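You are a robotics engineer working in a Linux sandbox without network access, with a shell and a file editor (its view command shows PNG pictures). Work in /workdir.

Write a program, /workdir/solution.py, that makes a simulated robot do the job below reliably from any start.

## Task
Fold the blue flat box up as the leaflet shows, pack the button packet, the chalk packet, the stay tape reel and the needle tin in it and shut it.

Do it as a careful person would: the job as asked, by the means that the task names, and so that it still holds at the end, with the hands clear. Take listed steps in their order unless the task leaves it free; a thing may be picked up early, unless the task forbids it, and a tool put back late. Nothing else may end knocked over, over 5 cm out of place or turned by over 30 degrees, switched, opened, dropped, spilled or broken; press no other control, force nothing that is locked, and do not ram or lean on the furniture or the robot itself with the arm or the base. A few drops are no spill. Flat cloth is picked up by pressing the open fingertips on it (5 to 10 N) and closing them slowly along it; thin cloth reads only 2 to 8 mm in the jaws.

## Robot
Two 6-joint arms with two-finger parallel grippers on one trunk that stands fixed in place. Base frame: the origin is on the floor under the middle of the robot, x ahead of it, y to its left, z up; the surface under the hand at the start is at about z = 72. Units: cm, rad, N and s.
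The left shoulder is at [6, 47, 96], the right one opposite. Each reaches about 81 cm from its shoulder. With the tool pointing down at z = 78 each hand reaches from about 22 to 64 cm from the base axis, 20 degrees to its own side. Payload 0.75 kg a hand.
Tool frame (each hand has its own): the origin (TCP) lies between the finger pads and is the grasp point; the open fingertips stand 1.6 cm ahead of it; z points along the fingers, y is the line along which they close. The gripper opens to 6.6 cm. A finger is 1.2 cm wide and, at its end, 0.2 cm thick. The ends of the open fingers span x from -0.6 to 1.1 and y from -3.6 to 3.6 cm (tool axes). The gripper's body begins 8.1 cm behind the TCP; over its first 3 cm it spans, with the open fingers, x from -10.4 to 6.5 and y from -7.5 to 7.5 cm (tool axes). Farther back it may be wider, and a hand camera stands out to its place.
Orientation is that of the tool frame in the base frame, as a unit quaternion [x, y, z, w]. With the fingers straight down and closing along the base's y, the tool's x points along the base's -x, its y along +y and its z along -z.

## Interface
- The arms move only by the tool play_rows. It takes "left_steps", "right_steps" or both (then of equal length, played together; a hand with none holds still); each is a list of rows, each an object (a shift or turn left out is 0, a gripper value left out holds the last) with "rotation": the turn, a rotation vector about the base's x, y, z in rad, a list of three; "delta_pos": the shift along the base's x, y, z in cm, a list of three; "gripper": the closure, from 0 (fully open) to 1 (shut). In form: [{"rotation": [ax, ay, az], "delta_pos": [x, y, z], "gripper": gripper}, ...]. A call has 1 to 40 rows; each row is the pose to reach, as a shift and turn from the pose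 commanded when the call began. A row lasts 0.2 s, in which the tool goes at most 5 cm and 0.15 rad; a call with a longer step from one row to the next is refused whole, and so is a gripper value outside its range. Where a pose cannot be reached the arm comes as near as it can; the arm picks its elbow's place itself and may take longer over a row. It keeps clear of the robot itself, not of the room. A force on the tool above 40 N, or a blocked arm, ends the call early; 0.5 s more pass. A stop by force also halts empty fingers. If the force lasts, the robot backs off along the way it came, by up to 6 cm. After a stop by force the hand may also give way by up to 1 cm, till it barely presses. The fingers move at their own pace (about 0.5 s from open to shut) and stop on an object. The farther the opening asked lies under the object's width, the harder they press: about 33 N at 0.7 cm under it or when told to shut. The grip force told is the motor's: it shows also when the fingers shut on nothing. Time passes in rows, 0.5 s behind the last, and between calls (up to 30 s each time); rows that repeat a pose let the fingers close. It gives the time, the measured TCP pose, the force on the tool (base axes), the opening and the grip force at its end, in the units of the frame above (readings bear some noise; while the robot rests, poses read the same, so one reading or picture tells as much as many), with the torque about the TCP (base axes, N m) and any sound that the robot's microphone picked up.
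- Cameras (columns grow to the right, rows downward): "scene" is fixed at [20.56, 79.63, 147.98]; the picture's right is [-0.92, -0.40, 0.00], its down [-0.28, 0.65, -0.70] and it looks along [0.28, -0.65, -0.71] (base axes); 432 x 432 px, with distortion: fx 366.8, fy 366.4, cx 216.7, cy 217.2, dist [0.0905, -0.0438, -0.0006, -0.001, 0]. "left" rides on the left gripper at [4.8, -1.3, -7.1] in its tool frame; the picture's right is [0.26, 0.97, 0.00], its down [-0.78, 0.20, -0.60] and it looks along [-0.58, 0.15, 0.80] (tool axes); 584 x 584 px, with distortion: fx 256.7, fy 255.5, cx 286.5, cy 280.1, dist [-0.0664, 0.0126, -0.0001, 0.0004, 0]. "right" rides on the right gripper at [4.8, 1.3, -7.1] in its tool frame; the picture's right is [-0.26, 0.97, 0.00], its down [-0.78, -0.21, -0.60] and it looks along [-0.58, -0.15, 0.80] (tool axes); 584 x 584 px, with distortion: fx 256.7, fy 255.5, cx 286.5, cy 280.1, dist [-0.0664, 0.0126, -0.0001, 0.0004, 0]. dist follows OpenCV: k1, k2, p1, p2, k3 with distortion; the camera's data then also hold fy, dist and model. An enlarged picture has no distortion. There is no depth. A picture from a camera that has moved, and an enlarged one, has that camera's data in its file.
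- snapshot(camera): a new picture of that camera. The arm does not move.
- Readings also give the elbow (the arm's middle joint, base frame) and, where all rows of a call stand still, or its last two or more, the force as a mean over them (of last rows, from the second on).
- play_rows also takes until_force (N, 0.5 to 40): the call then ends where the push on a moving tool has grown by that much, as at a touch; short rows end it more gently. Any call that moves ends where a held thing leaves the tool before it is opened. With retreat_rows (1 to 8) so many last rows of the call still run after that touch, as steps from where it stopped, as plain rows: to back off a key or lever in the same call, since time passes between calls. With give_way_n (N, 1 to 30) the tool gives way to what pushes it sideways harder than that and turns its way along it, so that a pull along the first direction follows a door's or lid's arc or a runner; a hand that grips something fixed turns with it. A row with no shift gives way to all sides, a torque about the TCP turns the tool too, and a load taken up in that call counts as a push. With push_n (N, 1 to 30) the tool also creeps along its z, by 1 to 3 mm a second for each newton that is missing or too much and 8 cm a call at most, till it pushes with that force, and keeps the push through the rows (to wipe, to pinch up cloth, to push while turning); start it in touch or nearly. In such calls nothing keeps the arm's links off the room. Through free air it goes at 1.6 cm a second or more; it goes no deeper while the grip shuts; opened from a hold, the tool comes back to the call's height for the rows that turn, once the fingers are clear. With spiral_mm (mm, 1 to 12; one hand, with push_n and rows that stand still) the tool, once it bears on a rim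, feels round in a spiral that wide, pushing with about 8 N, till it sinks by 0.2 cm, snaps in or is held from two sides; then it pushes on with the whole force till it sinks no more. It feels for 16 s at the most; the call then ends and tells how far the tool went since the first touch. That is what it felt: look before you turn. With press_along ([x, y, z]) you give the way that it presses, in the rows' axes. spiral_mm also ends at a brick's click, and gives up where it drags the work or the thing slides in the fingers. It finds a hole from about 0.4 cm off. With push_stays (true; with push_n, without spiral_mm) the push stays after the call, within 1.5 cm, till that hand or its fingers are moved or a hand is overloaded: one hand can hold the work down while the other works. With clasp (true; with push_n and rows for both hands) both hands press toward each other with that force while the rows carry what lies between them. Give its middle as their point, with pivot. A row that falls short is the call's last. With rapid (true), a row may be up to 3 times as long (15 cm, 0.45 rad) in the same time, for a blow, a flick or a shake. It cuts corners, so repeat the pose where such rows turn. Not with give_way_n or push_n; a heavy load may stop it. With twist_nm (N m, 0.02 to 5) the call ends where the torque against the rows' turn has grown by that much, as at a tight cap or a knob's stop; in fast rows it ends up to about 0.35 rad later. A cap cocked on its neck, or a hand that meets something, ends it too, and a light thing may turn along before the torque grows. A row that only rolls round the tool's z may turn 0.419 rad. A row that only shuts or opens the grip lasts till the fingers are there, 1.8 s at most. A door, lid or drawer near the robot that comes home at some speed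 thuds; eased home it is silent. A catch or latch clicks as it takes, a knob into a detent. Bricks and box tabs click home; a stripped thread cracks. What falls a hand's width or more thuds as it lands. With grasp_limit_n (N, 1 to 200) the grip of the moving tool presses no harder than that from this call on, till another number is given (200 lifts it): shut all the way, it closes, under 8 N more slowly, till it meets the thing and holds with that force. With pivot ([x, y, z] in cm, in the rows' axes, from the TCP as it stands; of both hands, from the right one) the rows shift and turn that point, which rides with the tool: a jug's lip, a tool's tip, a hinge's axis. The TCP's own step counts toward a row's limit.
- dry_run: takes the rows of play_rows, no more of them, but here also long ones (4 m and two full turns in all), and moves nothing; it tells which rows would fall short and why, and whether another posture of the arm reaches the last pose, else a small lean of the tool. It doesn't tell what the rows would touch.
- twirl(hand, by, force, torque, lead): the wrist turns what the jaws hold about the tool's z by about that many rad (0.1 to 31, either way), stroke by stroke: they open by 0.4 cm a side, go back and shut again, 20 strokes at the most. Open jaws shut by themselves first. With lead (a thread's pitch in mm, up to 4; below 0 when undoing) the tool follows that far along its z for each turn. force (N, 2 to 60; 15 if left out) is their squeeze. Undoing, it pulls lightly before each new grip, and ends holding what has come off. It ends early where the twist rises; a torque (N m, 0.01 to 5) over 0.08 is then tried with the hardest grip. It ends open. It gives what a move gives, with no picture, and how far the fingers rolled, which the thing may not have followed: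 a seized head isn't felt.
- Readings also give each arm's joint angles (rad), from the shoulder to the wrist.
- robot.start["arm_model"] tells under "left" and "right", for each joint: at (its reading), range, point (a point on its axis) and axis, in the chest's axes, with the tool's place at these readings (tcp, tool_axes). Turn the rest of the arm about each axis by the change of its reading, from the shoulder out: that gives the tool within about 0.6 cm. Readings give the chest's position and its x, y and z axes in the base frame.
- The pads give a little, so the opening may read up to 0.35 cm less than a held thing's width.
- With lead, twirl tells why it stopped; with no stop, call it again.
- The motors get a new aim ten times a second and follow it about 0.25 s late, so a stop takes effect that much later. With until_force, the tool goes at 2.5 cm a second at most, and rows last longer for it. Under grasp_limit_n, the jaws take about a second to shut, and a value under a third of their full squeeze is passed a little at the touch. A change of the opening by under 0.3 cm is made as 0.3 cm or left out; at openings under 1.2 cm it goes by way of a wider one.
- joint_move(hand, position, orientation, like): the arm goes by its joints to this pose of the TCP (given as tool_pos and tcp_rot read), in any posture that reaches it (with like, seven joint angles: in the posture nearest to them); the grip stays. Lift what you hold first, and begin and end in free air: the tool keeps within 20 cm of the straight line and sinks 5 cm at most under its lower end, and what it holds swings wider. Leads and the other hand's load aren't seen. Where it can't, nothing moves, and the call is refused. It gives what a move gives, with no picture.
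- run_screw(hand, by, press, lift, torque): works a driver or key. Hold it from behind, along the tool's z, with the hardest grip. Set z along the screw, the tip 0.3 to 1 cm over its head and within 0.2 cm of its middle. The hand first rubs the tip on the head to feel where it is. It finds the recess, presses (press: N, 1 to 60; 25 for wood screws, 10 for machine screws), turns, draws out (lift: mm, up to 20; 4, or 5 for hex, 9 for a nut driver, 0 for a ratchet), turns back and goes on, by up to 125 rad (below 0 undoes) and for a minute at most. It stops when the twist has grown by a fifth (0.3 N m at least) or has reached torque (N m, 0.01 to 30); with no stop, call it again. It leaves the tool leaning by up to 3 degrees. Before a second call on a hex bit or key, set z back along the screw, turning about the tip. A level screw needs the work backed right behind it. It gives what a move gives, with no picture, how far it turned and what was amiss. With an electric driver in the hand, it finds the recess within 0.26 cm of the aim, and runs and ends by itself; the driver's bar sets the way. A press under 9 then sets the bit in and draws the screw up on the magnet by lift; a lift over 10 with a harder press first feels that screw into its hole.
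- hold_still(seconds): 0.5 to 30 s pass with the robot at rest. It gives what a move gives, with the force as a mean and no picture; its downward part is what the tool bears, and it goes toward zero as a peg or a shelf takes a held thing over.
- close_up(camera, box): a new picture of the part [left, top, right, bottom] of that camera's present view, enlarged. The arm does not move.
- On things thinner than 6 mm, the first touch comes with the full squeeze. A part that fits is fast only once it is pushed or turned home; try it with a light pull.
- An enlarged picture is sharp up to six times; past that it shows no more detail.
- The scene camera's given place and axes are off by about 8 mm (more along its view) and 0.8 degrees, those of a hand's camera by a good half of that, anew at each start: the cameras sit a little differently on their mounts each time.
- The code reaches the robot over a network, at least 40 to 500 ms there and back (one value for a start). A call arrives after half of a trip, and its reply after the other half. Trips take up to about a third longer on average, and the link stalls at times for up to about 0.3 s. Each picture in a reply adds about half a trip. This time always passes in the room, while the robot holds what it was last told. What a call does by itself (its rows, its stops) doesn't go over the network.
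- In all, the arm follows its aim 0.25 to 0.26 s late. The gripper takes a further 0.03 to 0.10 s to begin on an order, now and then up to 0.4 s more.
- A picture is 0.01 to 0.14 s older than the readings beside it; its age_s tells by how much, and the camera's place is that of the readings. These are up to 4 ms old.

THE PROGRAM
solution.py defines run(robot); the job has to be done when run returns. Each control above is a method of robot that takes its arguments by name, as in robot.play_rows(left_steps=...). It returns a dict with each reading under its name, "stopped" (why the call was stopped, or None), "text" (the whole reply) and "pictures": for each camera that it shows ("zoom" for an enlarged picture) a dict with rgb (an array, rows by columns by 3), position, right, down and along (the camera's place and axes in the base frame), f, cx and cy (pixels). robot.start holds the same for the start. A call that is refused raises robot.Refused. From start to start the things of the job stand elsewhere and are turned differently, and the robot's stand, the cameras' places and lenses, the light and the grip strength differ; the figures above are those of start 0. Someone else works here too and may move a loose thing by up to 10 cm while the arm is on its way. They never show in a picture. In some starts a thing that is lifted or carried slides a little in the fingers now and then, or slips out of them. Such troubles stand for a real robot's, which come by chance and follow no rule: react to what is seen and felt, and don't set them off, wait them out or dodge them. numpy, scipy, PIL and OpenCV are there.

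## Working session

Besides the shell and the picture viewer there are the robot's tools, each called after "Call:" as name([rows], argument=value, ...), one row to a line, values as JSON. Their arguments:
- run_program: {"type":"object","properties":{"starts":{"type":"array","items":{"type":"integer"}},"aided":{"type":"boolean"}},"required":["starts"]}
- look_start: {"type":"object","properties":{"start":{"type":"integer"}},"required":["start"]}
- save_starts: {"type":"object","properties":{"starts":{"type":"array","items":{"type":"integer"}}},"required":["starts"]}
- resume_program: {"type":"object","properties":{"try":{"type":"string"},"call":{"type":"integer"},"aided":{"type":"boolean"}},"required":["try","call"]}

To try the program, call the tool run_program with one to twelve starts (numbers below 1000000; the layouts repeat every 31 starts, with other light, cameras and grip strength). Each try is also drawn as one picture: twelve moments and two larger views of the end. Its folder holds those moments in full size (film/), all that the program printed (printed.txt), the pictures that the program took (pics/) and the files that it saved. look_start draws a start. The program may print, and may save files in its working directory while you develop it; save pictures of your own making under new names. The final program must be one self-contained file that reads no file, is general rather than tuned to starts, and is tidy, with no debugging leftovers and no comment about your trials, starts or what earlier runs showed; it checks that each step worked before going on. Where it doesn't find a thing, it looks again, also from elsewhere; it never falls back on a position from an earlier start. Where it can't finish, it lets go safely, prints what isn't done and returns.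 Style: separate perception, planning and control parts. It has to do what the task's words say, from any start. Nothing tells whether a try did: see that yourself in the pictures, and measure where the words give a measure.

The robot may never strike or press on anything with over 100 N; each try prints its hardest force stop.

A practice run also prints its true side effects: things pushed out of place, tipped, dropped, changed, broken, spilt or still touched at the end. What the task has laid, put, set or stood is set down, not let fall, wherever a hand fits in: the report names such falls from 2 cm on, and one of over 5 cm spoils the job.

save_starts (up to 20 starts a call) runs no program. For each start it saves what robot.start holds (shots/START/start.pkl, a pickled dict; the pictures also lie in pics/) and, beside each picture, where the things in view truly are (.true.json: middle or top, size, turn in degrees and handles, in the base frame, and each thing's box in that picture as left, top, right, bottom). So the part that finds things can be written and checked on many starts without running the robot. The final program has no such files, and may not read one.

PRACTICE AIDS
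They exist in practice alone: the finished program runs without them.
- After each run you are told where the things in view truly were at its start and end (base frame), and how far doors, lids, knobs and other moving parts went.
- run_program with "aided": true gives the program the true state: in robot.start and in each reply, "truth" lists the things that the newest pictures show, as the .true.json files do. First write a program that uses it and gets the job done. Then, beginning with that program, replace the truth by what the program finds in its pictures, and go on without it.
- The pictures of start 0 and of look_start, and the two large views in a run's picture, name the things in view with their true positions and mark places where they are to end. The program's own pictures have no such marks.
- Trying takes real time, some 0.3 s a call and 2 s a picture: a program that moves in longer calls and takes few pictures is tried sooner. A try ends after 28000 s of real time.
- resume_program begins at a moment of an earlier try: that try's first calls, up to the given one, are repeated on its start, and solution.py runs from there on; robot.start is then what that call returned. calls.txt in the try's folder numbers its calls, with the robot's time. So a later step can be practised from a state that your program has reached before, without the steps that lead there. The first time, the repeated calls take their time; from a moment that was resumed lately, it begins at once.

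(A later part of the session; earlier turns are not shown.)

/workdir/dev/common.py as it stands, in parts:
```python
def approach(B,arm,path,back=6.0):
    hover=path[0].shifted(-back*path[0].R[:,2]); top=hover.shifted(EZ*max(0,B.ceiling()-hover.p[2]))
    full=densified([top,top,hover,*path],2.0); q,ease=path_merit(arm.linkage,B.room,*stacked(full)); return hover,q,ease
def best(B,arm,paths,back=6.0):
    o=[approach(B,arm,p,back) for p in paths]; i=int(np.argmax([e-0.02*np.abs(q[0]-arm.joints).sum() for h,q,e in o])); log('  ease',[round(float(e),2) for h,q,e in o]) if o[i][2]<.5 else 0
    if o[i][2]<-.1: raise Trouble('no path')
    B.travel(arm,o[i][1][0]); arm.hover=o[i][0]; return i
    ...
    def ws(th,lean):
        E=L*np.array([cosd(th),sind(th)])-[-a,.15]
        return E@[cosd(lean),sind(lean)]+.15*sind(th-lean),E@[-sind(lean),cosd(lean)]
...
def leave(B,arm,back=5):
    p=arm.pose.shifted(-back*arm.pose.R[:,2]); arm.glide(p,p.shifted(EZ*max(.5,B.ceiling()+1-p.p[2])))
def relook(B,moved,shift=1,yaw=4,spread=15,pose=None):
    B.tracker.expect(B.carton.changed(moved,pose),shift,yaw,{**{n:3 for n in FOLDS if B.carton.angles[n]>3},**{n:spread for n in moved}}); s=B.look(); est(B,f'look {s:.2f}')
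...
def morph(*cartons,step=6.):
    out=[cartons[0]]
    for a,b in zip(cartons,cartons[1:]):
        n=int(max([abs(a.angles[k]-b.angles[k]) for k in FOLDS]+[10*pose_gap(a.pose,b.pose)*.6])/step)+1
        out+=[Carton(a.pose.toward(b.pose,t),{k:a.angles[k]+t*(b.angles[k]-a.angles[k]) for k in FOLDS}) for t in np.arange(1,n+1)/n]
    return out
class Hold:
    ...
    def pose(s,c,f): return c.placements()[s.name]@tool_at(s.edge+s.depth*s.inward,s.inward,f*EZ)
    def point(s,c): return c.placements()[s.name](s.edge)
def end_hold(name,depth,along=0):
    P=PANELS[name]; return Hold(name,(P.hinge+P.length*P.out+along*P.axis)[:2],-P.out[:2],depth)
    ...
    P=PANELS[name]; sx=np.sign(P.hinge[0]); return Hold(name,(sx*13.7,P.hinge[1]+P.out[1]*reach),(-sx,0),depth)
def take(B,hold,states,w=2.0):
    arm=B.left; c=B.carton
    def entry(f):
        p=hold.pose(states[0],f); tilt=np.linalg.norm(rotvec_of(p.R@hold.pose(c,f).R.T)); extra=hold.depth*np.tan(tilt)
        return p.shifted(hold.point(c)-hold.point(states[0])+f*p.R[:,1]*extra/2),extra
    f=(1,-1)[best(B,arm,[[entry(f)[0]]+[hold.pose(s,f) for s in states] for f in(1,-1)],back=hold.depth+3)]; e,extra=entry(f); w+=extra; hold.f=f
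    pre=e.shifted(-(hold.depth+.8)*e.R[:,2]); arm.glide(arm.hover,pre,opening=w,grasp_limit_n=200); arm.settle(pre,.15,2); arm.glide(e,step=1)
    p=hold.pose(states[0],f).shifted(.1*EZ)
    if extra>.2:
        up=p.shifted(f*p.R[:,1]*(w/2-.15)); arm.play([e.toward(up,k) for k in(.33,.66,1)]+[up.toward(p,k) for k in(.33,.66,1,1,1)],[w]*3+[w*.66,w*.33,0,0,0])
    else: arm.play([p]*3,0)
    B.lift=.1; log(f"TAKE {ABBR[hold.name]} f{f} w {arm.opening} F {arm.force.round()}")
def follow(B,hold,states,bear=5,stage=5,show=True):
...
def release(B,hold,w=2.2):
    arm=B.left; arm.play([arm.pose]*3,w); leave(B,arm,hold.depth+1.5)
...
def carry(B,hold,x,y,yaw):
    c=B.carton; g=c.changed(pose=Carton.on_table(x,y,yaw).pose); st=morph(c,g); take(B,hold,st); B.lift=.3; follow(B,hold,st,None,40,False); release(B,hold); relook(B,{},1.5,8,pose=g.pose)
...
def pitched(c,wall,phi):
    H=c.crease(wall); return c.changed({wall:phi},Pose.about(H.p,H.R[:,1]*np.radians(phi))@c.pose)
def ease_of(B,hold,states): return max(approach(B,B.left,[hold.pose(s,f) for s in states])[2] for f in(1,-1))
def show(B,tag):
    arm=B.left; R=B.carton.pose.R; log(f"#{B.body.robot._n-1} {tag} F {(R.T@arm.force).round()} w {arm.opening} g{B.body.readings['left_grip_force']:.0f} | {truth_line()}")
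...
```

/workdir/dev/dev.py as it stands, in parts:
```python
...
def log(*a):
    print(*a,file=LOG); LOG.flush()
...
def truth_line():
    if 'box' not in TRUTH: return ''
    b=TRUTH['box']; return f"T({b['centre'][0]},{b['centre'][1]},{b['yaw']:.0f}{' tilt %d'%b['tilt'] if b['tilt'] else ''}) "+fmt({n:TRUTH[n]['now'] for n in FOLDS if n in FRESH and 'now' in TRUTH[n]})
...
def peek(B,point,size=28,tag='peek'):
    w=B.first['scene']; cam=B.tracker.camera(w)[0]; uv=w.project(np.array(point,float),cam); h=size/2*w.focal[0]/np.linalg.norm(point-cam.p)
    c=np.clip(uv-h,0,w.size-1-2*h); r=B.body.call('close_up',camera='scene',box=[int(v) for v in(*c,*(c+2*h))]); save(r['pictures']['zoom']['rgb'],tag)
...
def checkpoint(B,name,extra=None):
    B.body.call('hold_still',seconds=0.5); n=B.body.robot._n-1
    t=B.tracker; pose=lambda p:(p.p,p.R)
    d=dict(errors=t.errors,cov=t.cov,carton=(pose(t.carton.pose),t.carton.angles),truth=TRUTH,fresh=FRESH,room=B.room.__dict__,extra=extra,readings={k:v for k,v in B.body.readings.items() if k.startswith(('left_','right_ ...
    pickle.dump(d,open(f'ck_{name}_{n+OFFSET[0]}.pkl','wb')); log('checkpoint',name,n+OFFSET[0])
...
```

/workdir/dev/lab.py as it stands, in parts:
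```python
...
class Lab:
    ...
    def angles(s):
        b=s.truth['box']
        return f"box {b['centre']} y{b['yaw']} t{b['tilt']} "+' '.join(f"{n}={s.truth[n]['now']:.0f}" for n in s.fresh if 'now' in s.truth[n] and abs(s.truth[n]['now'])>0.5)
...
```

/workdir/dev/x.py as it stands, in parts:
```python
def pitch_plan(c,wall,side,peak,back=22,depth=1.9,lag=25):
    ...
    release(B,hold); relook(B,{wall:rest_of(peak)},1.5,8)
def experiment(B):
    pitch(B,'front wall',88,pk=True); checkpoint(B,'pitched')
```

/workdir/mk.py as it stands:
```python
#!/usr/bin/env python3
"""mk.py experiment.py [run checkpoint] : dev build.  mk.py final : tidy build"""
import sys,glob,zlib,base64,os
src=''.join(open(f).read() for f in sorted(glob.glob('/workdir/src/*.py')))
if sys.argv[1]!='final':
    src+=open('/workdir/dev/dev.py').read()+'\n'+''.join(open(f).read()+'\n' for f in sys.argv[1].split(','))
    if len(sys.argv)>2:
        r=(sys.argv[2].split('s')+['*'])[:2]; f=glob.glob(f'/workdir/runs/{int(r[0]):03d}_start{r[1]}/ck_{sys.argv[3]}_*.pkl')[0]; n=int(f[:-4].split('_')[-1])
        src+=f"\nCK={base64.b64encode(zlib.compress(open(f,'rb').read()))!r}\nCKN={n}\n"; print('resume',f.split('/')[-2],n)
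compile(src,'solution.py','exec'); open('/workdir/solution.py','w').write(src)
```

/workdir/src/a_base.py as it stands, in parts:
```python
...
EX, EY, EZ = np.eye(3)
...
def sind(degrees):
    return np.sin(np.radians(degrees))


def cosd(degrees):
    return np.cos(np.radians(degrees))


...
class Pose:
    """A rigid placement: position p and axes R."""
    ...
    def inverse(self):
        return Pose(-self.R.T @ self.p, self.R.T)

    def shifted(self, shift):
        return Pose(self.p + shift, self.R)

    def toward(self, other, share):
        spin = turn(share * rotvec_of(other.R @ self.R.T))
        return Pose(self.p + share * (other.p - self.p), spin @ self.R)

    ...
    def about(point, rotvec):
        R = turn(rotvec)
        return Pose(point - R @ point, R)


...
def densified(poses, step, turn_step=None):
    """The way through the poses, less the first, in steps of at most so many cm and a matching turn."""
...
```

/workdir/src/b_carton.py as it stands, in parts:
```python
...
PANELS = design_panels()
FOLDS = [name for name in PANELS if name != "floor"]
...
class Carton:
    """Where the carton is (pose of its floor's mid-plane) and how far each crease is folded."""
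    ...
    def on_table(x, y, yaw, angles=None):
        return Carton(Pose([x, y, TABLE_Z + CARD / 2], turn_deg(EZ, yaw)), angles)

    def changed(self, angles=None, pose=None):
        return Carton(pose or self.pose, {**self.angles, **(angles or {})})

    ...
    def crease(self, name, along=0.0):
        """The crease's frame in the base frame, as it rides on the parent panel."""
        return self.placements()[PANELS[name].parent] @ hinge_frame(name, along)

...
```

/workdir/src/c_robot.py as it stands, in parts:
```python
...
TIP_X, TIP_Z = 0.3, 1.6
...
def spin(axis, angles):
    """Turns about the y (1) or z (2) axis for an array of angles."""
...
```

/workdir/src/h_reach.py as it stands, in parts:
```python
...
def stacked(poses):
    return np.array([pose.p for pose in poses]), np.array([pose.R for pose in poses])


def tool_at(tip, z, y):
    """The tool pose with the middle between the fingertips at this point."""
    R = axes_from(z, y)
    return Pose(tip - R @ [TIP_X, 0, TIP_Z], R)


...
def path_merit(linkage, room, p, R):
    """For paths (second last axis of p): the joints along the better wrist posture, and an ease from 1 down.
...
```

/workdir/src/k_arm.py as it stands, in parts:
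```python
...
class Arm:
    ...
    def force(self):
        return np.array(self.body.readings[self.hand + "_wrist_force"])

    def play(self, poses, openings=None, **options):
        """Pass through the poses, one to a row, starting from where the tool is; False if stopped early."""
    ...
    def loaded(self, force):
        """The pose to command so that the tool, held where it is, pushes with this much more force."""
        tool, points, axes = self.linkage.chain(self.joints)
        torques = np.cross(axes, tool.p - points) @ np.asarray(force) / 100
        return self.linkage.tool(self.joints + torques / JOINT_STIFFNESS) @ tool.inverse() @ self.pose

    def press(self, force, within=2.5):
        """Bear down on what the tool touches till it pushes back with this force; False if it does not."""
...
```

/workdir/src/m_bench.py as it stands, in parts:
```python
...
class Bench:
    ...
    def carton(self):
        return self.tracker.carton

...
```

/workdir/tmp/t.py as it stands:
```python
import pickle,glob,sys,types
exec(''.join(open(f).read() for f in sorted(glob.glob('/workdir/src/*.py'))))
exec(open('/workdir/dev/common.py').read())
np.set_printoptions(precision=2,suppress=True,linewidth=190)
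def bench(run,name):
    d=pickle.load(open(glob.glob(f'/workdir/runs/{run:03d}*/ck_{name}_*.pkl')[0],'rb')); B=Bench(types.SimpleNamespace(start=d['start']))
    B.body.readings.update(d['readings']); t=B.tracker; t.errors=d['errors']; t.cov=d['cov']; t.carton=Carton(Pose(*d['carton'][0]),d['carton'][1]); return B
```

```bash
cd /workdir && cat > tmp/m.py <<'E'
exec(open('/workdir/tmp/t.py').read())
def emap(B,paths,title='',xs=range(32,53,4),ys=range(18,43,4),yaws=range(-165,76,15),back=6):
    """paths given for a carton at the origin with yaw 0"""
    G=np.array([(x,y,a) for x in xs for y in ys for a in yaws],float); Rz=spin(2,np.radians(G[:,2])); E=[]
    for path in paths:
        hover=path[0].shifted(-back*path[0].R[:,2]); p,R=stacked(densified([hover,*path],2.0))
        P=np.einsum('gij,nj->gni',Rz,p)+np.c_[G[:,:2],0*G[:,0]][:,None]; RR=np.einsum('gij,njk->gnik',Rz,R)
        E.append(path_merit(B.left.linkage,B.room,P,RR)[1])
    E=np.array(E); e=E.max(0).reshape(len(xs),len(ys),len(yaws)); k=E.argmax(0).reshape(e.shape)
    print(title,' cols y=',list(ys))
    for i,x in enumerate(xs):
        row=[]
        for j,y in enumerate(ys):
            ok=[a for a,v in zip(yaws,e[i,j]) if v>.15]; b=e[i,j].argmax()
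            row.append(f"{e[i,j,b]:.1f}@{yaws[b]}#{k[i,j,b]}[{min(ok) if ok else ''},{max(ok) if ok else ''}]".ljust(24))
        print(x,''.join(row))
    return e
E
cat > tmp/u.py <<'E'
exec(open('/workdir/tmp/m.py').read()); exec(open('/workdir/dev/x.py').read())
B=bench(37,'p2'); c=B.carton.changed(pose=Carton.on_table(0,0,0).pose)
for back,lag in((22,25),(22,35),(10,40)):
    emap(B,[[o[0].pose(c,f)]+o[3](f) for o in [pitch_plan(c,'front wall',s+' side',88,back,lag=lag) for s in('left','right')] for f in(1,-1)],f'{back} {lag}')
E
python3 tmp/u.py
```

```text
22 25  cols y= [18, 22, 26, 30, 34, 38, 42]
32 0.9@-150#1[-165,-135]   1.0@-150#1[-165,-135]   1.0@-150#1[-165,-45]    1.0@-165#1[-165,75]     1.0@-165#1[-165,75]     1.0@-165#1[-165,75]     1.0@-45#2[-165,75]      
36 0.6@-150#1[-165,-120]   0.8@-150#1[-165,-120]   0.9@-150#1[-165,-60]    0.9@-150#1[-165,-45]    1.0@-135#1[-165,-30]    1.0@-135#1[-165,45]     1.0@-135#1[-165,60]     
40 0.6@-135#1[-150,-105]   0.7@-135#1[-165,-105]   0.8@-135#1[-165,-75]    0.9@-135#1[-165,-45]    0.9@-135#1[-165,-45]    0.9@-120#1[-165,-30]    1.0@-120#1[-165,-30]    
44 0.7@-120#1[-135,-75]    0.7@-120#1[-135,0]      0.8@-120#1[-150,0]      0.8@-120#1[-150,-75]    0.8@-120#1[-150,0]      0.8@-120#1[-150,-15]    0.8@-75#2[-150,0]       
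48 0.5@-75#1[-150,-30]     0.5@-120#0[-135,-30]    0.6@-120#0[-135,-60]    0.6@-105#0[-135,-90]    0.6@-105#1[-120,15]     0.9@-165#2[-165,15]     0.8@-90#2[-120,15]      
52 0.7@-30#1[-150,-15]     0.7@-30#1[-165,-15]     0.8@-165#2[-165,-30]    0.6@-120#2[-165,-15]    0.6@-105#0[-120,-15]    0.7@-105#2[-120,-45]    0.6@-90#1[-120,-75]     
22 35  cols y= [18, 22, 26, 30, 34, 38, 42]
32 1.0@-135#1[-165,75]     1.0@-150#0[-165,75]     1.0@-150#0[-165,75]     1.0@-165#0[-165,75]     1.0@-165#0[-165,75]     1.0@-45#3[-165,75]      1.0@-165#0[-165,75]     
36 0.9@-135#1[-165,-120]   1.0@-135#1[-165,-120]   1.0@-135#1[-165,-45]    1.0@-135#0[-165,45]     1.0@-150#0[-165,60]     1.0@-150#0[-165,60]     1.0@-150#0[-165,75]     
40 0.9@-120#1[-150,-105]   1.0@-120#1[-165,15]     1.0@-120#1[-165,-75]    1.0@-120#1[-165,30]     1.0@-120#1[-165,45]     1.0@-120#0[-165,45]     1.0@-75#2[-165,60]      
44 0.8@-105#1[-135,-75]    0.8@-105#1[-135,0]      0.9@-105#1[-150,0]      1.0@-105#1[-150,-75]    1.0@-105#1[-150,0]      1.0@-105#1[-150,45]     1.0@-90#2[-150,0]       
48 1.0@-75#1[-150,-30]     0.8@-105#1[-150,-30]    0.9@-135#2[-150,-60]    0.8@-120#2[-135,-90]    1.0@-45#1[-135,15]      0.9@-90#1[-165,15]      1.0@15#0[-120,45]       
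52 0.7@-45#1[-150,-15]     0.7@-30#1[-165,-15]     0.9@-165#3[-165,-30]    0.8@-90#1[-165,-15]     0.8@-90#1[-135,-15]     1.0@-45#1[-135,-45]     0.8@-105#2[-120,-60]    
10 40  cols y= [18, 22, 26, 30, 34, 38, 42]
32 1.0@-150#1[-165,-135]   1.0@-165#1[-165,-135]   1.0@-165#1[-165,75]     1.0@-165#1[-165,75]     1.0@-165#1[-165,75]     1.0@-165#1[-165,75]     1.0@-45#2[-165,75]      
36 0.9@-135#1[-165,-120]   1.0@-150#1[-165,-120]   1.0@-150#1[-165,-60]    1.0@-150#1[-165,-45]    1.0@-150#1[-165,45]     1.0@-60#2[-165,45]      1.0@-150#1[-165,60]     
40 1.0@-135#1[-165,-105]   1.0@-135#1[-165,-75]    1.0@-135#1[-165,15]     1.0@-135#1[-165,15]     1.0@-135#1[-165,30]     1.0@-135#1[-165,45]     1.0@-60#2[-165,45]      
44 0.8@-120#1[-150,-15]    0.9@-120#1[-150,0]      1.0@-120#1[-150,0]      1.0@-120#1[-150,15]     1.0@-120#1[-150,15]     1.0@-120#1[-150,30]     1.0@-120#1[-150,45]     
48 0.7@-120#1[-150,-15]    0.8@-120#1[-150,0]      0.8@-120#1[-150,0]      0.8@-120#1[-135,15]     0.9@-105#1[-135,15]     1.0@-105#1[-135,30]     1.0@-105#1[-135,30]     
52 1.0@-75#1[-150,-15]     0.7@-105#1[-135,-15]    0.7@-120#2[-135,0]      0.9@-165#2[-165,0]      0.8@-105#2[-165,15]     0.9@-105#2[-135,15]     0.9@-90#1[-120,15]      
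```

```bash
cd /workdir && python3 - <<'E'
s=open('dev/x.py').read()
s=s.replace("lag=25","lag=33").replace("def experiment(B):\n","def experiment(B):\n    carry(B,end_hold('right side',2.5),42,31,-75); checkpoint(B,'p1')\n")
open('dev/x.py','w').write(s)
E
./mk.py dev/common.py,dev/x.py 37 p2
```

```text
resume 037_start19 229
```

Call:
resume_program(try="037_start19", call=229, aided=true)

```text
start 19: the program ran to its end; ended at 394 s after 41 calls; force stops 0; side effects: none; picture: runs/039_start19/film.png
truly, at the start (base frame, cm): blue flat box middle [36.4, 19.9, 72.1], turned -59.0 degrees; button packet middle [41.5, -10.7, 73.6], turned -169.0 degrees; blue flat box inside top [36.5, 20.0, 72.3], turned -59.0 degrees; chalk packet middle [34.7, -20.9, 73.6], turned -169.0 degrees; stay tape reel middle [33.0, -12.4, 73.6], turned -169.0 degrees; needle tin middle [43.2, -19.2, 73.6], turned -169.0 degrees; blue flat box right side middle [42.2, 10.0, 72.1], turned to 0.0 degrees (shut 90.0, open 0.0); blue flat box front wall middle [28.0, 14.9, 72.1], turned to -0.0 degrees (shut 90.0, open 0.0); blue flat box back wall middle [44.8, 24.9, 72.1], turned to -0.0 degrees (shut 90.0, open 0.0); blue flat box right back ear middle [50.6, 15.0, 72.1], turned to 0.0 degrees (shut 90.0, open 0.0); blue flat box right front ear middle [33.6, 4.9, 72.1], turned to -0.0 degrees (shut 90.0, open 0.0); blue flat box wall top middle [25.6, 13.5, 72.1], turned to -0.0 degrees (shut 90.0, open 0.0); blue flat box left side middle [30.5, 29.8, 72.1], turned to 0.0 degrees (shut 90.0, open 0.0); blue flat box inner wall middle [23.4, 12.2, 72.1], turned to 0.0 degrees (shut 90.0, open 0.0); blue flat box left back ear middle [38.9, 34.7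, 72.1], turned to 0.0 degrees (shut 90.0, open 0.0); blue flat box left front ear middle [21.9, 24.7, 72.1], turned to -0.0 degrees (shut 90.0, open 0.0)
truly, at the end (base frame, cm): blue flat box middle [41.0, 30.7, 72.2], turned -72.0 degrees; button packet middle [41.5, -10.7, 73.6], turned -169.0 degrees; blue flat box inside top [41.1, 30.7, 72.3], turned -72.0 degrees; chalk packet middle [34.7, -20.9, 73.6], turned -169.0 degrees; stay tape reel middle [33.0, -12.4, 73.6], turned -169.0 degrees; needle tin middle [43.2, -19.2, 73.6], turned -169.0 degrees; blue flat box inner wall middle [27.3, 26.1, 75.3], turned to 1.3 degrees (shut 90.0, open 0.0); blue flat box right front ear middle [35.4, 20.9, 75.3], turned to 62.8 degrees (shut 90.0, open 0.0); blue flat box wall top middle [29.5, 26.9, 74.2], turned to 1.2 degrees (shut 90.0, open 0.0); blue flat box front wall middle [31.9, 27.7, 73.1], turned to 23.6 degrees (shut 90.0, open 0.0); blue flat box left front ear middle [31.2, 35.3, 75.4], turned to 76.3 degrees (shut 90.0, open 0.0); blue flat box right side middle [44.1, 21.2, 74.4], turned to 68.9 degrees (shut 90.0, open 0.0); blue flat box left side middle [37.8, 40.2, 74.3], turned to 67.9 degrees (shut 90.0, open 0.0); blue flat box right back ear middle [50.7, 25.9, 75.3], turned to 75.6 degrees (shut 90.0, open 0.0); blue flat box left back ear middle [45.8, 40.4, 75.3], turned to 76.4 degrees (shut 90.0, open 0.0); blue flat box back wall middle [50.2, 33.8, 72.2], turned to -0.1 degrees (shut 90.0, open 0.0)
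truly, parts that move: blue flat box right side turns from 90 (shut) to 0 (open) degrees: 0 at the start, 0 to 74.1 on the way, 68.9 at the end; blue flat box front wall turns from 90 (shut) to 0 (open) degrees: -0 at the start, -0 to 52.4 on the way, 23.6 at the end; blue flat box back wall turns from 90 (shut) to 0 (open) degrees: -0 at the start, -1.2 to 2.4 on the way, -0.1 at the end; blue flat box right back ear turns from 90 (shut) to 0 (open) degrees: 0 at the start, 0 to 75.6 on the way, 75.6 at the end; blue flat box right front ear turns from 90 (shut) to 0 (open) degrees: -0 at the start, -0 to 77.4 on the way, 62.8 at the end; blue flat box wall top turns from 90 (shut) to 0 (open) degrees: -0 at the start, -0 to 2.4 on the way, 1.2 at the end; blue flat box left side turns from 90 (shut) to 0 (open) degrees: 0 at the start, 0 to 67.9 on the way, 67.9 at the end; blue flat box inner wall turns from 90 (shut) to 0 (open) degrees: 0 at the start, 0 to 1.4 on the way, 1.3 at the end
```

```bash
cd /workdir && ./sheet.py v_ -s 600
```

```text
  ease [0.04, 0.04]
TAKE RS f1 w 0.2 F [ 4. -2.  0.]
#11 look 0.79 E(41.7,30.9,-72.8) LS=68 LFE=77 LBE=76 RS=69 RFE=77 RBE=76 | T(41.5,31.0,-73) LS=68 LFE=77 LBE=76 RS=68 RFE=77 RBE=76
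checkpoint p1 241
  ease [-1.81, 0.03, 0.41, 0.45]
#18 took F [5. 3. 0.] w 0.2 g23 | T(41.5,30.8,-73) LS=68 LFE=77 LBE=76 RS=69 RFE=77 RBE=76
#19 up F [ 6.  5. -1.] w 0.2 g23 | T(41.5,30.8,-73) LS=68 LFE=77 LBE=76 RS=69 RFE=77 RBE=76
#24 lift 0.06 F [ 2.  1. 13.] w 0.24 g23 | T(41.5,30.7,-73) LS=68 LFE=77 LBE=76 RS=66 RFE=77 RBE=76
#25 aim 10 err [ 0.09  0.54 -0.2 ] M -0.32 F [ 4.  3. 11.] w 0.22 g23 | T(41.1,30.9,-71) LS=68 LFE=77 LBE=76 RS=69 RFE=77 RBE=76
#26 aim 21 err [-0.07  0.82 -0.18] M -0.32 F [ 3.  4. 13.] w 0.22 g23 | T(40.4,31.1,-68 tilt 6) FW=6 LS=68 LFE=77 LBE=76 RS=70 RFE=77 RBE=76
#27 aim 31 err [-0.03  0.57 -0.03] M -0.18 F [ 2.  6. 14.] w 0.22 g23 | T(39.8,30.9,-67 tilt 15) FW=16 LS=68 LFE=77 LBE=76 RS=71 RFE=77 RBE=76
#28 aim 41 err [-0.01  0.18  0.12] M -0.13 F [ 3.  7. 17.] w 0.22 g23 | T(38.8,30.6,-67 tilt 24) FW=24 LS=68 LFE=77 LBE=76 RS=71 RFE=77 RBE=76
#29 aim 52 err [-0.05  0.58  0.39] M 0.03 F [ 3.  8. 17.] w 0.22 g23 | T(38.7,30.5,-67 tilt 27) FW=27 LS=68 LFE=77 LBE=76 RS=72 RFE=77 RBE=76
#30 aim 62 err [ 0.28 -0.11  0.74] M 0.05 F [ 2.  8. 21.] w 0.22 g23 | T(37.6,29.8,-67 tilt 29) FW=29 LS=68 LFE=77 LBE=76 RS=72 RFE=77 RBE=76
#31 aim 72 err [ 0.29 -0.    1.08] M 0.04 F [ 1.  5. 21.] w 0.22 g23 | T(37.1,29.6,-67 tilt 36) FW=36 LS=68 LFE=77 LBE=76 RS=72 RFE=77 RBE=76
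#32 aim 83 err [ 0.28 -0.43  1.18] M 0.23 F [ 1.  4. 20.] w 0.22 g23 | T(36.4,29.0,-69 tilt 50) FW=50 LS=68 LFE=76 LBE=76 RS=74 RFE=74 RBE=76
#33 aim 88 err [ 0.28 -0.39  1.39] M 0.11 F [ 1.  2. 21.] w 0.2 g23 | T(36.2,28.9,-69 tilt 52) FW=52 LS=68 LFE=76 LBE=76 RS=74 RFE=75 RBE=76
#36 back F [-6. -5.  2.] w 0.2 g23 | T(41.0,30.7,-71 tilt 2) FW=24 BW=2 LS=68 LFE=76 LBE=76 RS=69 RFE=63 RBE=76
#40 look 0.72 E(41.2,30.6,-71.4) FW=25 LS=68 LFE=76 LBE=77 RS=70 RFE=77 RBE=76 | T(41.0,30.7,-72) FW=24 LS=68 LFE=76 LBE=76 RS=69 RFE=63 RBE=76
checkpoint pitched 270
end #41 clock 393.6 real 84

/workdir/runs/039_start19 1
```

```bash
cd /workdir
cat > dev/x.py <<'E'
def propped(c,psi,sigma):
    H=c.crease('front wall'); ay=H.R[:,1]; end=H([9.87,0,0]); hinge=end+9.87*(-cosd(sigma)*H.R[:,0]+sind(sigma)*EZ)
    return c.changed({'front wall':psi-sigma},Pose(hinge-H.p)@Pose.about(H.p,ay*np.radians(psi))@c.pose)
def tip_plan(c,side,back=45,depth=2.,peak=88):
    sx=np.sign(PANELS[side].hinge[0]); d=np.array([-sx*cosd(back),-sind(back)]); tip=np.array([sx*(13.85-depth),-5.9]); L=depth/cosd(back)
    a=c.angles['front wall']; key=np.array([(0,-a),(45+a,45),(peak-6,32),(peak,0)],float); K=np.vstack([np.linspace(p,q,n,endpoint=False) for p,q,n in zip(key,key[1:],(8,7,6))]+[key[-1:]])
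    return Hold(side,tip-d*L,d,L),[c]+[propped(c,*k) for k in K[1:]]
def tip_up(B,pk=False):
    c=B.carton; arm=B.left; R=c.pose.R
    hold,out=max([tip_plan(c,s+' side',b) for s in('left','right') for b in(35,45)],key=lambda p:ease_of(B,*p)); log(hold.inward)
    take(B,hold,out); follow(B,hold,out[:9],None,8); follow(B,hold,out[8:],None,3); arm.press(18*EZ,4); show(B,'pressed')
    if pk: peek(B,c.pose.p+8*EZ,55)
    arm.play([arm.loaded(EZ*arm.force[2])]); B.lift=.3
    follow(B,hold,[pitched(c,'front wall',a) for a in np.linspace(88,0,12)],None,20); release(B,hold); relook(B,{'front wall':42},1.5,8)
def experiment(B):
    tip_up(B,pk=True); checkpoint(B,'pitched')
E
cat > tmp/u.py <<'E'
exec(open('/workdir/tmp/m.py').read()); exec(open('/workdir/dev/x.py').read())
B=bench(39,'p1'); c=B.carton.changed(pose=Carton.on_table(0,0,0).pose)
for back in(35,45):
    emap(B,[[h.pose(s,f) for s in st] for h,st in [tip_plan(c,s+' side',back) for s in('left','right')] for f in(1,-1)],f'{back}')
print([ease_of(B,*tip_plan(B.carton,s+' side',b)) for s in('left','right') for b in(35,45)])
E
python3 tmp/u.py; ./mk.py dev/common.py,dev/x.py 39 p1
```

```text
35  cols y= [18, 22, 26, 30, 34, 38, 42]
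32 0.2@-165#1[-165,-165]   0.5@-165#1[-165,-150]   0.6@-165#1[-165,-150]   0.7@-165#1[-165,-45]    0.7@-165#1[-165,-30]    0.7@-45#2[-165,-15]     0.7@-165#1[-165,0]      
36 0.1@-150#1[,]           0.3@-150#1[-150,-150]   0.5@-150#1[-165,-150]   0.6@-150#1[-165,-45]    0.7@-150#1[-165,-45]    0.7@-150#1[-165,-30]    0.8@-150#1[-165,-15]    
40 0.1@-135#0[,]           0.1@-135#1[,]           0.2@-135#1[-135,-135]   0.4@-135#1[-150,-135]   0.5@-135#1[-165,-45]    0.6@-135#1[-165,-30]    0.6@-135#1[-165,-30]    
44 0.1@-120#0[,]           0.2@-105#1[-105,-105]   0.1@-120#0[,]           0.1@-120#0[,]           0.2@15#1[15,15]         0.3@-120#1[-120,-75]    0.4@-75#2[-120,-60]     
48 0.1@-15#1[,]            0.3@-15#1[-15,-15]      0.3@-15#1[-15,-15]      0.4@-15#1[-15,-15]      0.4@-15#1[-15,-15]      0.5@-15#1[-15,-15]      0.3@-15#1[-15,-15]      
52 0.6@-30#1[-60,-30]      0.7@-30#1[-45,-15]      0.8@-30#1[-45,-15]      0.7@-30#1[-30,-15]      0.6@-15#1[-30,0]        0.7@-15#1[-30,0]        0.6@-15#1[-135,0]       
45  cols y= [18, 22, 26, 30, 34, 38, 42]
32 0.4@-135#0[-150,-135]   0.6@-135#0[-165,-135]   0.7@-135#0[-165,-45]    0.8@-135#0[-165,75]     0.8@-135#0[-165,75]     0.9@-135#0[-165,75]     0.9@-135#0[-165,75]     
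36 0.3@-120#0[-120,-120]   0.5@-120#0[-135,-120]   0.6@-120#0[-150,-45]    0.6@-120#0[-165,-45]    0.6@-120#0[-165,-30]    0.6@-135#0[-165,-15]    0.6@-135#0[-165,60]     
40 0.1@-120#0[,]           0.2@-120#0[-120,-120]   0.3@-120#0[-120,-120]   0.4@-120#0[-135,-120]   0.4@-120#0[-135,-30]    0.5@-120#0[-165,-30]    0.4@-120#0[-165,-15]    
44 0.4@-60#1[-60,-15]      0.3@-15#1[-60,-15]      0.4@-15#1[-105,-15]     0.4@-15#1[-105,15]      0.5@-15#1[-105,-15]     0.5@-15#1[-105,-15]     0.6@30#0[-105,30]       
48 0.9@-45#1[-90,-15]      0.9@-45#1[-60,-15]      0.8@-30#1[-45,-15]      0.8@-30#1[-75,-15]      0.7@-15#1[-90,0]        0.7@-15#1[-90,30]       0.6@-15#1[-135,0]       
52 0.9@-45#1[-75,-15]      0.9@-30#1[-60,-15]      0.9@-30#1[-150,0]       0.9@-30#1[-75,0]        0.8@-30#1[-165,0]       0.8@-15#1[-165,0]       0.8@-15#1[-165,15]      
[np.float64(-0.15181293673124813), np.float64(-1.014000034275985), np.float64(-0.071741374563421), np.float64(-0.7159092179279184)]
resume 039_start19 241
```

```bash
cd /workdir && sed -i "s/^    tip_up(B,pk=True)/    carry(B,end_hold('right side',2.5),38,33,-62); checkpoint(B,'p3'); tip_up(B,pk=True)/" dev/x.py && ./mk.py dev/common.py,dev/x.py 39 p1
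```

```text
resume 039_start19 241
```

Call:
resume_program(try="039_start19", call=241, aided=true)

```text
start 19: the program ran to its end; ended at 403 s after 34 calls; force stops 0; side effects: none; picture: runs/040_start19/film.png
truly, at the start (base frame, cm): blue flat box middle [36.4, 19.9, 72.1], turned -59.0 degrees; button packet middle [41.5, -10.7, 73.6], turned -169.0 degrees; blue flat box inside top [36.5, 20.0, 72.3], turned -59.0 degrees; chalk packet middle [34.7, -20.9, 73.6], turned -169.0 degrees; stay tape reel middle [33.0, -12.4, 73.6], turned -169.0 degrees; needle tin middle [43.2, -19.2, 73.6], turned -169.0 degrees; blue flat box right side middle [42.2, 10.0, 72.1], turned to 0.0 degrees (shut 90.0, open 0.0); blue flat box front wall middle [28.0, 14.9, 72.1], turned to -0.0 degrees (shut 90.0, open 0.0); blue flat box back wall middle [44.8, 24.9, 72.1], turned to -0.0 degrees (shut 90.0, open 0.0); blue flat box right back ear middle [50.6, 15.0, 72.1], turned to 0.0 degrees (shut 90.0, open 0.0); blue flat box right front ear middle [33.6, 4.9, 72.1], turned to -0.0 degrees (shut 90.0, open 0.0); blue flat box wall top middle [25.6, 13.5, 72.1], turned to -0.0 degrees (shut 90.0, open 0.0); blue flat box left side middle [30.5, 29.8, 72.1], turned to 0.0 degrees (shut 90.0, open 0.0); blue flat box inner wall middle [23.4, 12.2, 72.1], turned to 0.0 degrees (shut 90.0, open 0.0); blue flat box left back ear middle [38.9, 34.7, 72.1], turned to 0.0 degrees (shut 90.0, open 0.0); blue flat box left front ear middle [21.9, 24.7, 72.1], turned to -0.0 degrees (shut 90.0, open 0.0)
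truly, at the end (base frame, cm): blue flat box middle [38.6, 32.5, 72.2], turned -65.0 degrees; button packet middle [41.5, -10.7, 73.6], turned -169.0 degrees; blue flat box inside top [38.8, 32.6, 72.3], turned -65.0 degrees; chalk packet middle [34.7, -20.9, 73.6], turned -169.0 degrees; stay tape reel middle [33.0, -12.4, 73.6], turned -169.0 degrees; needle tin middle [43.2, -19.2, 73.6], turned -169.0 degrees; blue flat box right side middle [42.8, 23.4, 74.3], turned to 66.7 degrees (shut 90.0, open 0.0); blue flat box right front ear middle [34.7, 22.5, 75.4], turned to 76.7 degrees (shut 90.0, open 0.0); blue flat box right back ear middle [48.9, 28.7, 75.3], turned to 75.5 degrees (shut 90.0, open 0.0); blue flat box inner wall middle [27.3, 27.3, 78.0], turned to 1.4 degrees (shut 90.0, open 0.0); blue flat box wall top middle [28.8, 28.0, 75.9], turned to 1.3 degrees (shut 90.0, open 0.0); blue flat box front wall middle [30.5, 28.8, 73.9], turned to 48.1 degrees (shut 90.0, open 0.0); blue flat box back wall middle [47.5, 36.6, 72.2], turned to -0.1 degrees (shut 90.0, open 0.0); blue flat box left front ear middle [28.5, 36.1, 75.4], turned to 76.3 degrees (shut 90.0, open 0.0); blue flat box left back ear middle [42.4, 42.8, 75.3], turned to 76.3 degrees (shut 90.0, open 0.0); blue flat box left side middle [34.4, 41.7, 74.3], turned to 66.2 degrees (shut 90.0, open 0.0)
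truly, parts that move: blue flat box right side turns from 90 (shut) to 0 (open) degrees: 0 at the start, 0 to 70.8 on the way, 66.7 at the end; blue flat box front wall turns from 90 (shut) to 0 (open) degrees: -0 at the start, -0 to 94.4 on the way, 48.1 at the end; blue flat box back wall turns from 90 (shut) to 0 (open) degrees: -0 at the start, -1.2 to 0.1 on the way, -0.1 at the end; blue flat box right back ear turns from 90 (shut) to 0 (open) degrees: 0 at the start, 0 to 75.6 on the way, 75.5 at the end; blue flat box right front ear turns from 90 (shut) to 0 (open) degrees: -0 at the start, -0 to 100.5 on the way, 76.7 at the end; blue flat box wall top turns from 90 (shut) to 0 (open) degrees: -0 at the start, -0 to 10.1 on the way, 1.3 at the end; blue flat box left side turns from 90 (shut) to 0 (open) degrees: 0 at the start, 0 to 67.9 on the way, 66.2 at the end; blue flat box inner wall turns from 90 (shut) to 0 (open) degrees: 0 at the start, 0 to 8.8 on the way, 1.4 at the end
```

```bash
cd /workdir && ./sheet.py v_ -s 600
```

```text
TAKE RS f1 w 0.2 F [-2. -0.  7.]
#10 look 0.87 E(38.3,32.7,-63.1) LS=68 LFE=77 LBE=76 RS=69 RFE=78 RBE=76 | T(38.0,32.8,-63) LS=68 LFE=77 LBE=76 RS=69 RFE=77 RBE=76
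checkpoint p3 252
[-0.82 -0.57  0.  ]
  ease [0.17, 0.09]
TAKE RS f1 w 0.2 F [ 3. -0. -4.]
#18  aim  lift 0.1 F [ 6.  1. -1.] M [-0.14  0.05 -0.  ] w 0.2 | T(34.9,29.8,-69 tilt 45) LS=68 LFE=76 LBE=76 RS=65 RFE=77 RBE=76
#19  aim FW=29 lift 0.1 F [ 1. -1.  3.] M [-0.24  0.06 -0.01] w 0.2 | T(32.2,29.2,-63 tilt 66) FW=13 WT=7 IW=6 LS=68 LFE=76 LBE=76 RS=70 RFE=77 RBE=76
#20  aim FW=50 lift 0.1 F [-5.  1.  4.] M [-0.24 -0.05 -0.03] w 0.2 | T(30.6,29.1,-61 tilt 82) FW=40 WT=10 IW=9 LS=68 LFE=76 LBE=76 RS=71 RFE=77 RBE=76
#21  aim FW=69 lift 0.1 F [-5.  0.  4.] M [-0.09  0.1  -0.  ] w 0.2 | T(31.8,29.2,-66 tilt 84) FW=58 WT=10 IW=9 LS=68 LFE=76 LBE=76 RS=67 RFE=77 RBE=76
#22  aim FW=88 lift 0.1 F [-4.  1.  4.] M [-0.18 -0.08 -0.05] w 0.2 | T(31.9,29.3,-66 tilt 87) FW=85 WT=3 LS=66 LFE=87 LBE=76 RS=66 RFE=87 RBE=76
#26 pressed F [ 2.  1. 17.] w 0.2 g23 | T(31.3,28.7,-66 tilt 94) FW=94 LS=66 LFE=100 LBE=76 RS=66 RFE=100 RBE=76
#29  aim  lift 0.3 F [-5. -5.  2.] M [ 0.03 -0.    0.04] w 0.2 | T(38.6,32.6,-66 tilt 6) FW=48 LS=66 LFE=76 LBE=76 RS=67 RFE=77 RBE=76
#33 look 0.87 E(38.9,32.4,-65.2) FW=50 LS=67 LFE=77 LBE=76 RS=68 RFE=78 RBE=76 | T(38.6,32.5,-65) FW=48 LS=66 LFE=76 LBE=76 RS=67 RFE=77 RBE=76
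checkpoint pitched 275
end #34 clock 402.7 real 72

/workdir/runs/040_start19 1
```

```bash
cd /workdir
sed -n '1,/^def experiment/p' dev/x.py | head -n -1 >> dev/common.py
cat > dev/x.py <<'E'
def fork(H,f,finger,point,e,w):
    """finger +1: outer, -1: inner; point (x out, z up) in H; e: elevation, pointing outward"""
    n=np.array([sind(e),0,cosd(e)]); return H@tool_at(np.array([point[0],0,point[1]])-finger*n*w/2,[cosd(e),0,-sind(e)],-f*n)
def on_inner(theta,s):
    c2=np.interp(theta,[90,160,200],[0,30,88]); c3=np.array([-.7*sind(c2),4.7+.7*cosd(c2)])
    return c3+s*np.array([cosd(theta),sind(theta)])+.15*np.array([sind(theta),-cosd(theta)])
def over_plan(c,depth=2.4,low=158):
    hold=end_hold('inner wall',depth); W='front wall'; s0=c.changed({W:max(c.angles[W],58),'wall top':0,'inner wall':0}); s1=s0.changed({W:91}); s2=s1.changed({'wall top':30,'inner wall':low-121})
    H=c.crease(W); s=4.47-depth; e0=180-low
    keys=[('open',1,on_inner(low,s),e0,2.9),('turn',1,on_inner(170,s),60,2.9),('turn',1,on_inner(188,s),103,2.9),('close',1,on_inner(188,s),103,1.4),('swap',-1,on_inner(185,3.4),78,1.4),('wide',-1,on_inner(185,3.4),78,5.8),
          ('down',-1,on_inner(210,3.4),85,4.9),('down',-1,on_inner(235,3.4),90,3.2),('down',-1,on_inner(255,3.4),90,1.9)]
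    return hold,morph(s0,s1),morph(s1,s2),H,keys
def over_path(c,f,**k):
    hold,a,b,H,keys=over_plan(c,**k); return [hold.pose(s,f) for s in a+b]+[fork(H,f,*key[1:]) for key in keys]
def over(B,pk=()):
    arm=B.left; hold,a,b,H,keys=over_plan(B.carton); I=H.inverse()
    f=(1,-1)[best(B,arm,[over_path(B.carton,f) for f in(1,-1)],back=5)]
    take(B,hold,a+b,only=f); follow(B,hold,a,4,4); arm.press(11*EZ,3); B.lift=0; follow(B,hold,b,12,4); arm.press(12*EZ,3); show(B,'pre')
    if 'pre' in pk: peek(B,H([-2,0,4]),24)
    last=(1,keys[0][2],keys[0][3],.3); dz=(arm.pose.p-fork(H,f,*last).p)[2]; log('dz',dz)
    for i,(tag,*key) in enumerate(keys):
        p0,p1=fork(H,f,*last),fork(H,f,*key); n=int(max(abs(key[2]-last[2])/7,abs(key[3]-last[3])/.5,2))+1; ts=np.arange(1,n+1)/n; ws=last[3]+ts*(key[3]-last[3])
        rows=[fork(H,f,key[0],last[1]+t*(key[1]-last[1]),last[2]+t*(key[2]-last[2]),w) for t,w in zip(ts,ws)] if key[0]==last[0] else [p0.toward(p1,t) for t in ts]
        arm.play(rows+rows[-1:],[*ws,ws[-1]]); last=key; tip=I(arm.pose([TIP_X,-f*key[0]*arm.opening/2,TIP_Z]))
        log(f"#{B.body.robot._n-1} {tag} aim {key[1]} tip {tip[[0,2]]} F {(H.R.T@arm.force).round()} w {arm.opening} g{B.body.readings['left_grip_force']:.0f} | {truth_line()}")
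        if i in pk: peek(B,H([-2,0,4]),24)
    p=fork(H,f,1,(.15,1.3),90,.95); arm.play([p]*3,0); show(B,'squeeze')
    for e in(96,84): arm.play([Pose.about(H.p,H.R[:,1]*np.radians(90-e))@p]*2,0); show(B,f'rock {e}')
    arm.play([p]*3,2.5); show(B,'open'); leave(B,arm,5); relook(B,{'front wall':90,'wall top':90,'inner wall':90,**{n:90 for n in FOLDS if 'side' in n or 'front ear' in n}},1.5,8,4)
def experiment(B):
    over(B,('pre',2,5,7)); checkpoint(B,'locked')
E
python3 - <<'E'
s=open('/workdir/dev/common.py').read()
s=s.replace("def take(B,hold,states,w=2.0):","def take(B,hold,states,w=2.0,only=None):").replace("f=(1,-1)[best(B,arm,[[entry(f)[0]]+[hold.pose(s,f) for s in states] for f in(1,-1)],back=hold.depth+3)]","fs=[only] if only else(1,-1); f=fs[best(B,arm,[[entry(f)[0]]+[hold.pose(s,f) for s in states] for f in fs],back=hold.depth+3)]")
open('/workdir/dev/common.py','w').write(s)
E
cat > tmp/u.py <<'E'
exec(open('/workdir/tmp/m.py').read()); exec(open('/workdir/dev/x.py').read())
B=bench(40,'pitched'); c=B.carton.changed(pose=Carton.on_table(0,0,0).pose)
P=over_path(c,1); n=len(P)-9; print(P[n-1].p,P[n-1].R,P[n].p,P[n].R)
emap(B,[over_path(c,f) for f in(1,-1)],'over',yaws=range(-180,180,15))
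print([approach(B,B.left,over_path(B.carton,f))[2] for f in(1,-1)])
E
python3 tmp/u.py
```

```text
[ 0.3  -3.55 78.82] [[-1.    0.    0.  ]
 [ 0.    0.37 -0.93]
 [ 0.   -0.93 -0.37]] [ 0.3  -3.17 77.63] [[-1.    0.    0.  ]
 [ 0.    0.37 -0.93]
 [ 0.   -0.93 -0.37]]
over  cols y= [18, 22, 26, 30, 34, 38, 42]
32 0.5@150#1[-180,165]     0.8@-15#0[-180,165]     1.0@-15#0[-180,165]     1.0@-15#0[-180,165]     1.0@-15#0[-180,165]     1.0@165#1[-180,165]     0.9@-15#0[-180,165]     
36 0.7@-30#0[-30,165]      0.8@-30#0[-180,165]     0.9@-15#0[-180,165]     0.9@135#1[-180,165]     1.0@135#1[-180,165]     1.0@150#1[-180,165]     1.0@0#0[-180,165]       
40 0.6@-30#0[-45,150]      0.6@135#1[-45,165]      0.8@-15#0[-180,165]     0.9@135#1[-180,165]     0.9@0#0[-180,165]       0.9@150#1[-180,165]     1.0@150#1[-180,165]     
44 0.3@-30#0[-30,-30]      0.4@-30#0[-45,150]      0.6@-15#0[-45,165]      0.7@-15#0[-180,165]     0.7@150#1[-180,165]     0.8@150#1[-180,165]     0.8@15#0[-180,165]      
48 0.1@-30#0[,]            0.2@-30#0[-30,-30]      0.2@-15#0[-30,-15]      0.5@-15#0[-30,165]      0.5@-15#0[-180,165]     0.6@0#0[-180,165]       0.6@165#1[-180,165]     
52 -0.6@-30#0[,]           -0.6@-15#0[,]           -0.2@-15#0[,]           -0.2@-15#0[,]           -0.1@-180#1[,]          0.3@0#0[0,0]            0.3@0#0[-180,0]         
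[np.float64(-0.16811593796699262), np.float64(-1.9354244880423712)]
```

```bash
cd /workdir && sed -i "s/^    over(B,/    carry(B,end_hold('right side',2.5),38,29,-22); checkpoint(B,'p4'); over(B,/" dev/x.py && ./mk.py dev/common.py,dev/x.py 40 pitched
```

```text
resume 040_start19 275
```

Call:
resume_program(try="040_start19", call=275, aided=true)

```text
start 19: the program ran to its end; ended at 463 s after 47 calls; force stops 0; side effects: none; picture: runs/041_start19/film.png
truly, at the start (base frame, cm): blue flat box middle [36.4, 19.9, 72.1], turned -59.0 degrees; button packet middle [41.5, -10.7, 73.6], turned -169.0 degrees; blue flat box inside top [36.5, 20.0, 72.3], turned -59.0 degrees; chalk packet middle [34.7, -20.9, 73.6], turned -169.0 degrees; stay tape reel middle [33.0, -12.4, 73.6], turned -169.0 degrees; needle tin middle [43.2, -19.2, 73.6], turned -169.0 degrees; blue flat box right side middle [42.2, 10.0, 72.1], turned to 0.0 degrees (shut 90.0, open 0.0); blue flat box front wall middle [28.0, 14.9, 72.1], turned to -0.0 degrees (shut 90.0, open 0.0); blue flat box back wall middle [44.8, 24.9, 72.1], turned to -0.0 degrees (shut 90.0, open 0.0); blue flat box right back ear middle [50.6, 15.0, 72.1], turned to 0.0 degrees (shut 90.0, open 0.0); blue flat box right front ear middle [33.6, 4.9, 72.1], turned to -0.0 degrees (shut 90.0, open 0.0); blue flat box wall top middle [25.6, 13.5, 72.1], turned to -0.0 degrees (shut 90.0, open 0.0); blue flat box left side middle [30.5, 29.8, 72.1], turned to 0.0 degrees (shut 90.0, open 0.0); blue flat box inner wall middle [23.4, 12.2, 72.1], turned to 0.0 degrees (shut 90.0, open 0.0); blue flat box left back ear middle [38.9, 34.7, 72.1], turned to 0.0 degrees (shut 90.0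, open 0.0); blue flat box left front ear middle [21.9, 24.7, 72.1], turned to -0.0 degrees (shut 90.0, open 0.0)
truly, at the end (base frame, cm): blue flat box middle [39.3, 34.6, 72.2], turned -24.0 degrees; button packet middle [41.5, -10.7, 73.6], turned -169.0 degrees; blue flat box inside top [39.4, 34.7, 72.3], turned -24.0 degrees; chalk packet middle [34.7, -20.9, 73.6], turned -169.0 degrees; stay tape reel middle [33.0, -12.4, 73.6], turned -169.0 degrees; needle tin middle [43.2, -19.2, 73.6], turned -169.0 degrees; blue flat box left front ear middle [29.5, 30.5, 75.4], turned to 76.9 degrees (shut 90.0, open 0.0); blue flat box inner wall middle [33.9, 22.5, 76.7], turned to 31.3 degrees (shut 90.0, open 0.0); blue flat box left side middle [30.2, 38.7, 74.4], turned to 68.9 degrees (shut 90.0, open 0.0); blue flat box wall top middle [34.4, 23.7, 74.4], turned to 7.4 degrees (shut 90.0, open 0.0); blue flat box front wall middle [35.4, 25.9, 73.2], turned to 25.7 degrees (shut 90.0, open 0.0); blue flat box left back ear middle [35.5, 44.7, 75.3], turned to 76.1 degrees (shut 90.0, open 0.0); blue flat box right front ear middle [42.9, 24.5, 75.4], turned to 77.3 degrees (shut 90.0, open 0.0); blue flat box right side middle [48.5, 30.5, 74.4], turned to 69.0 degrees (shut 90.0, open 0.0); blue flat box right back ear middle [49.4, 38.5, 75.3], turned to 75.3 degrees (shut 90.0, open 0.0); blue flat box back wall middle [43.3, 43.5, 72.2], turned to -0.0 degrees (shut 90.0, open 0.0)
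truly, parts that move: blue flat box right side turns from 90 (shut) to 0 (open) degrees: 0 at the start, 0 to 70.8 on the way, 69 at the end; blue flat box front wall turns from 90 (shut) to 0 (open) degrees: -0 at the start, -0 to 97.1 on the way, 25.7 at the end; blue flat box back wall turns from 90 (shut) to 0 (open) degrees: -0 at the start, -1.2 to 0.1 on the way, -0 at the end; blue flat box right back ear turns from 90 (shut) to 0 (open) degrees: 0 at the start, 0 to 75.6 on the way, 75.3 at the end; blue flat box right front ear turns from 90 (shut) to 0 (open) degrees: -0 at the start, -0 to 111.7 on the way, 77.3 at the end; blue flat box wall top turns from 90 (shut) to 0 (open) degrees: -0 at the start, -0 to 19.8 on the way, 7.4 at the end; blue flat box left side turns from 90 (shut) to 0 (open) degrees: 0 at the start, 0 to 69.5 on the way, 68.9 at the end; blue flat box inner wall turns from 90 (shut) to 0 (open) degrees: 0 at the start, 0 to 64.3 on the way, 31.3 at the end
```

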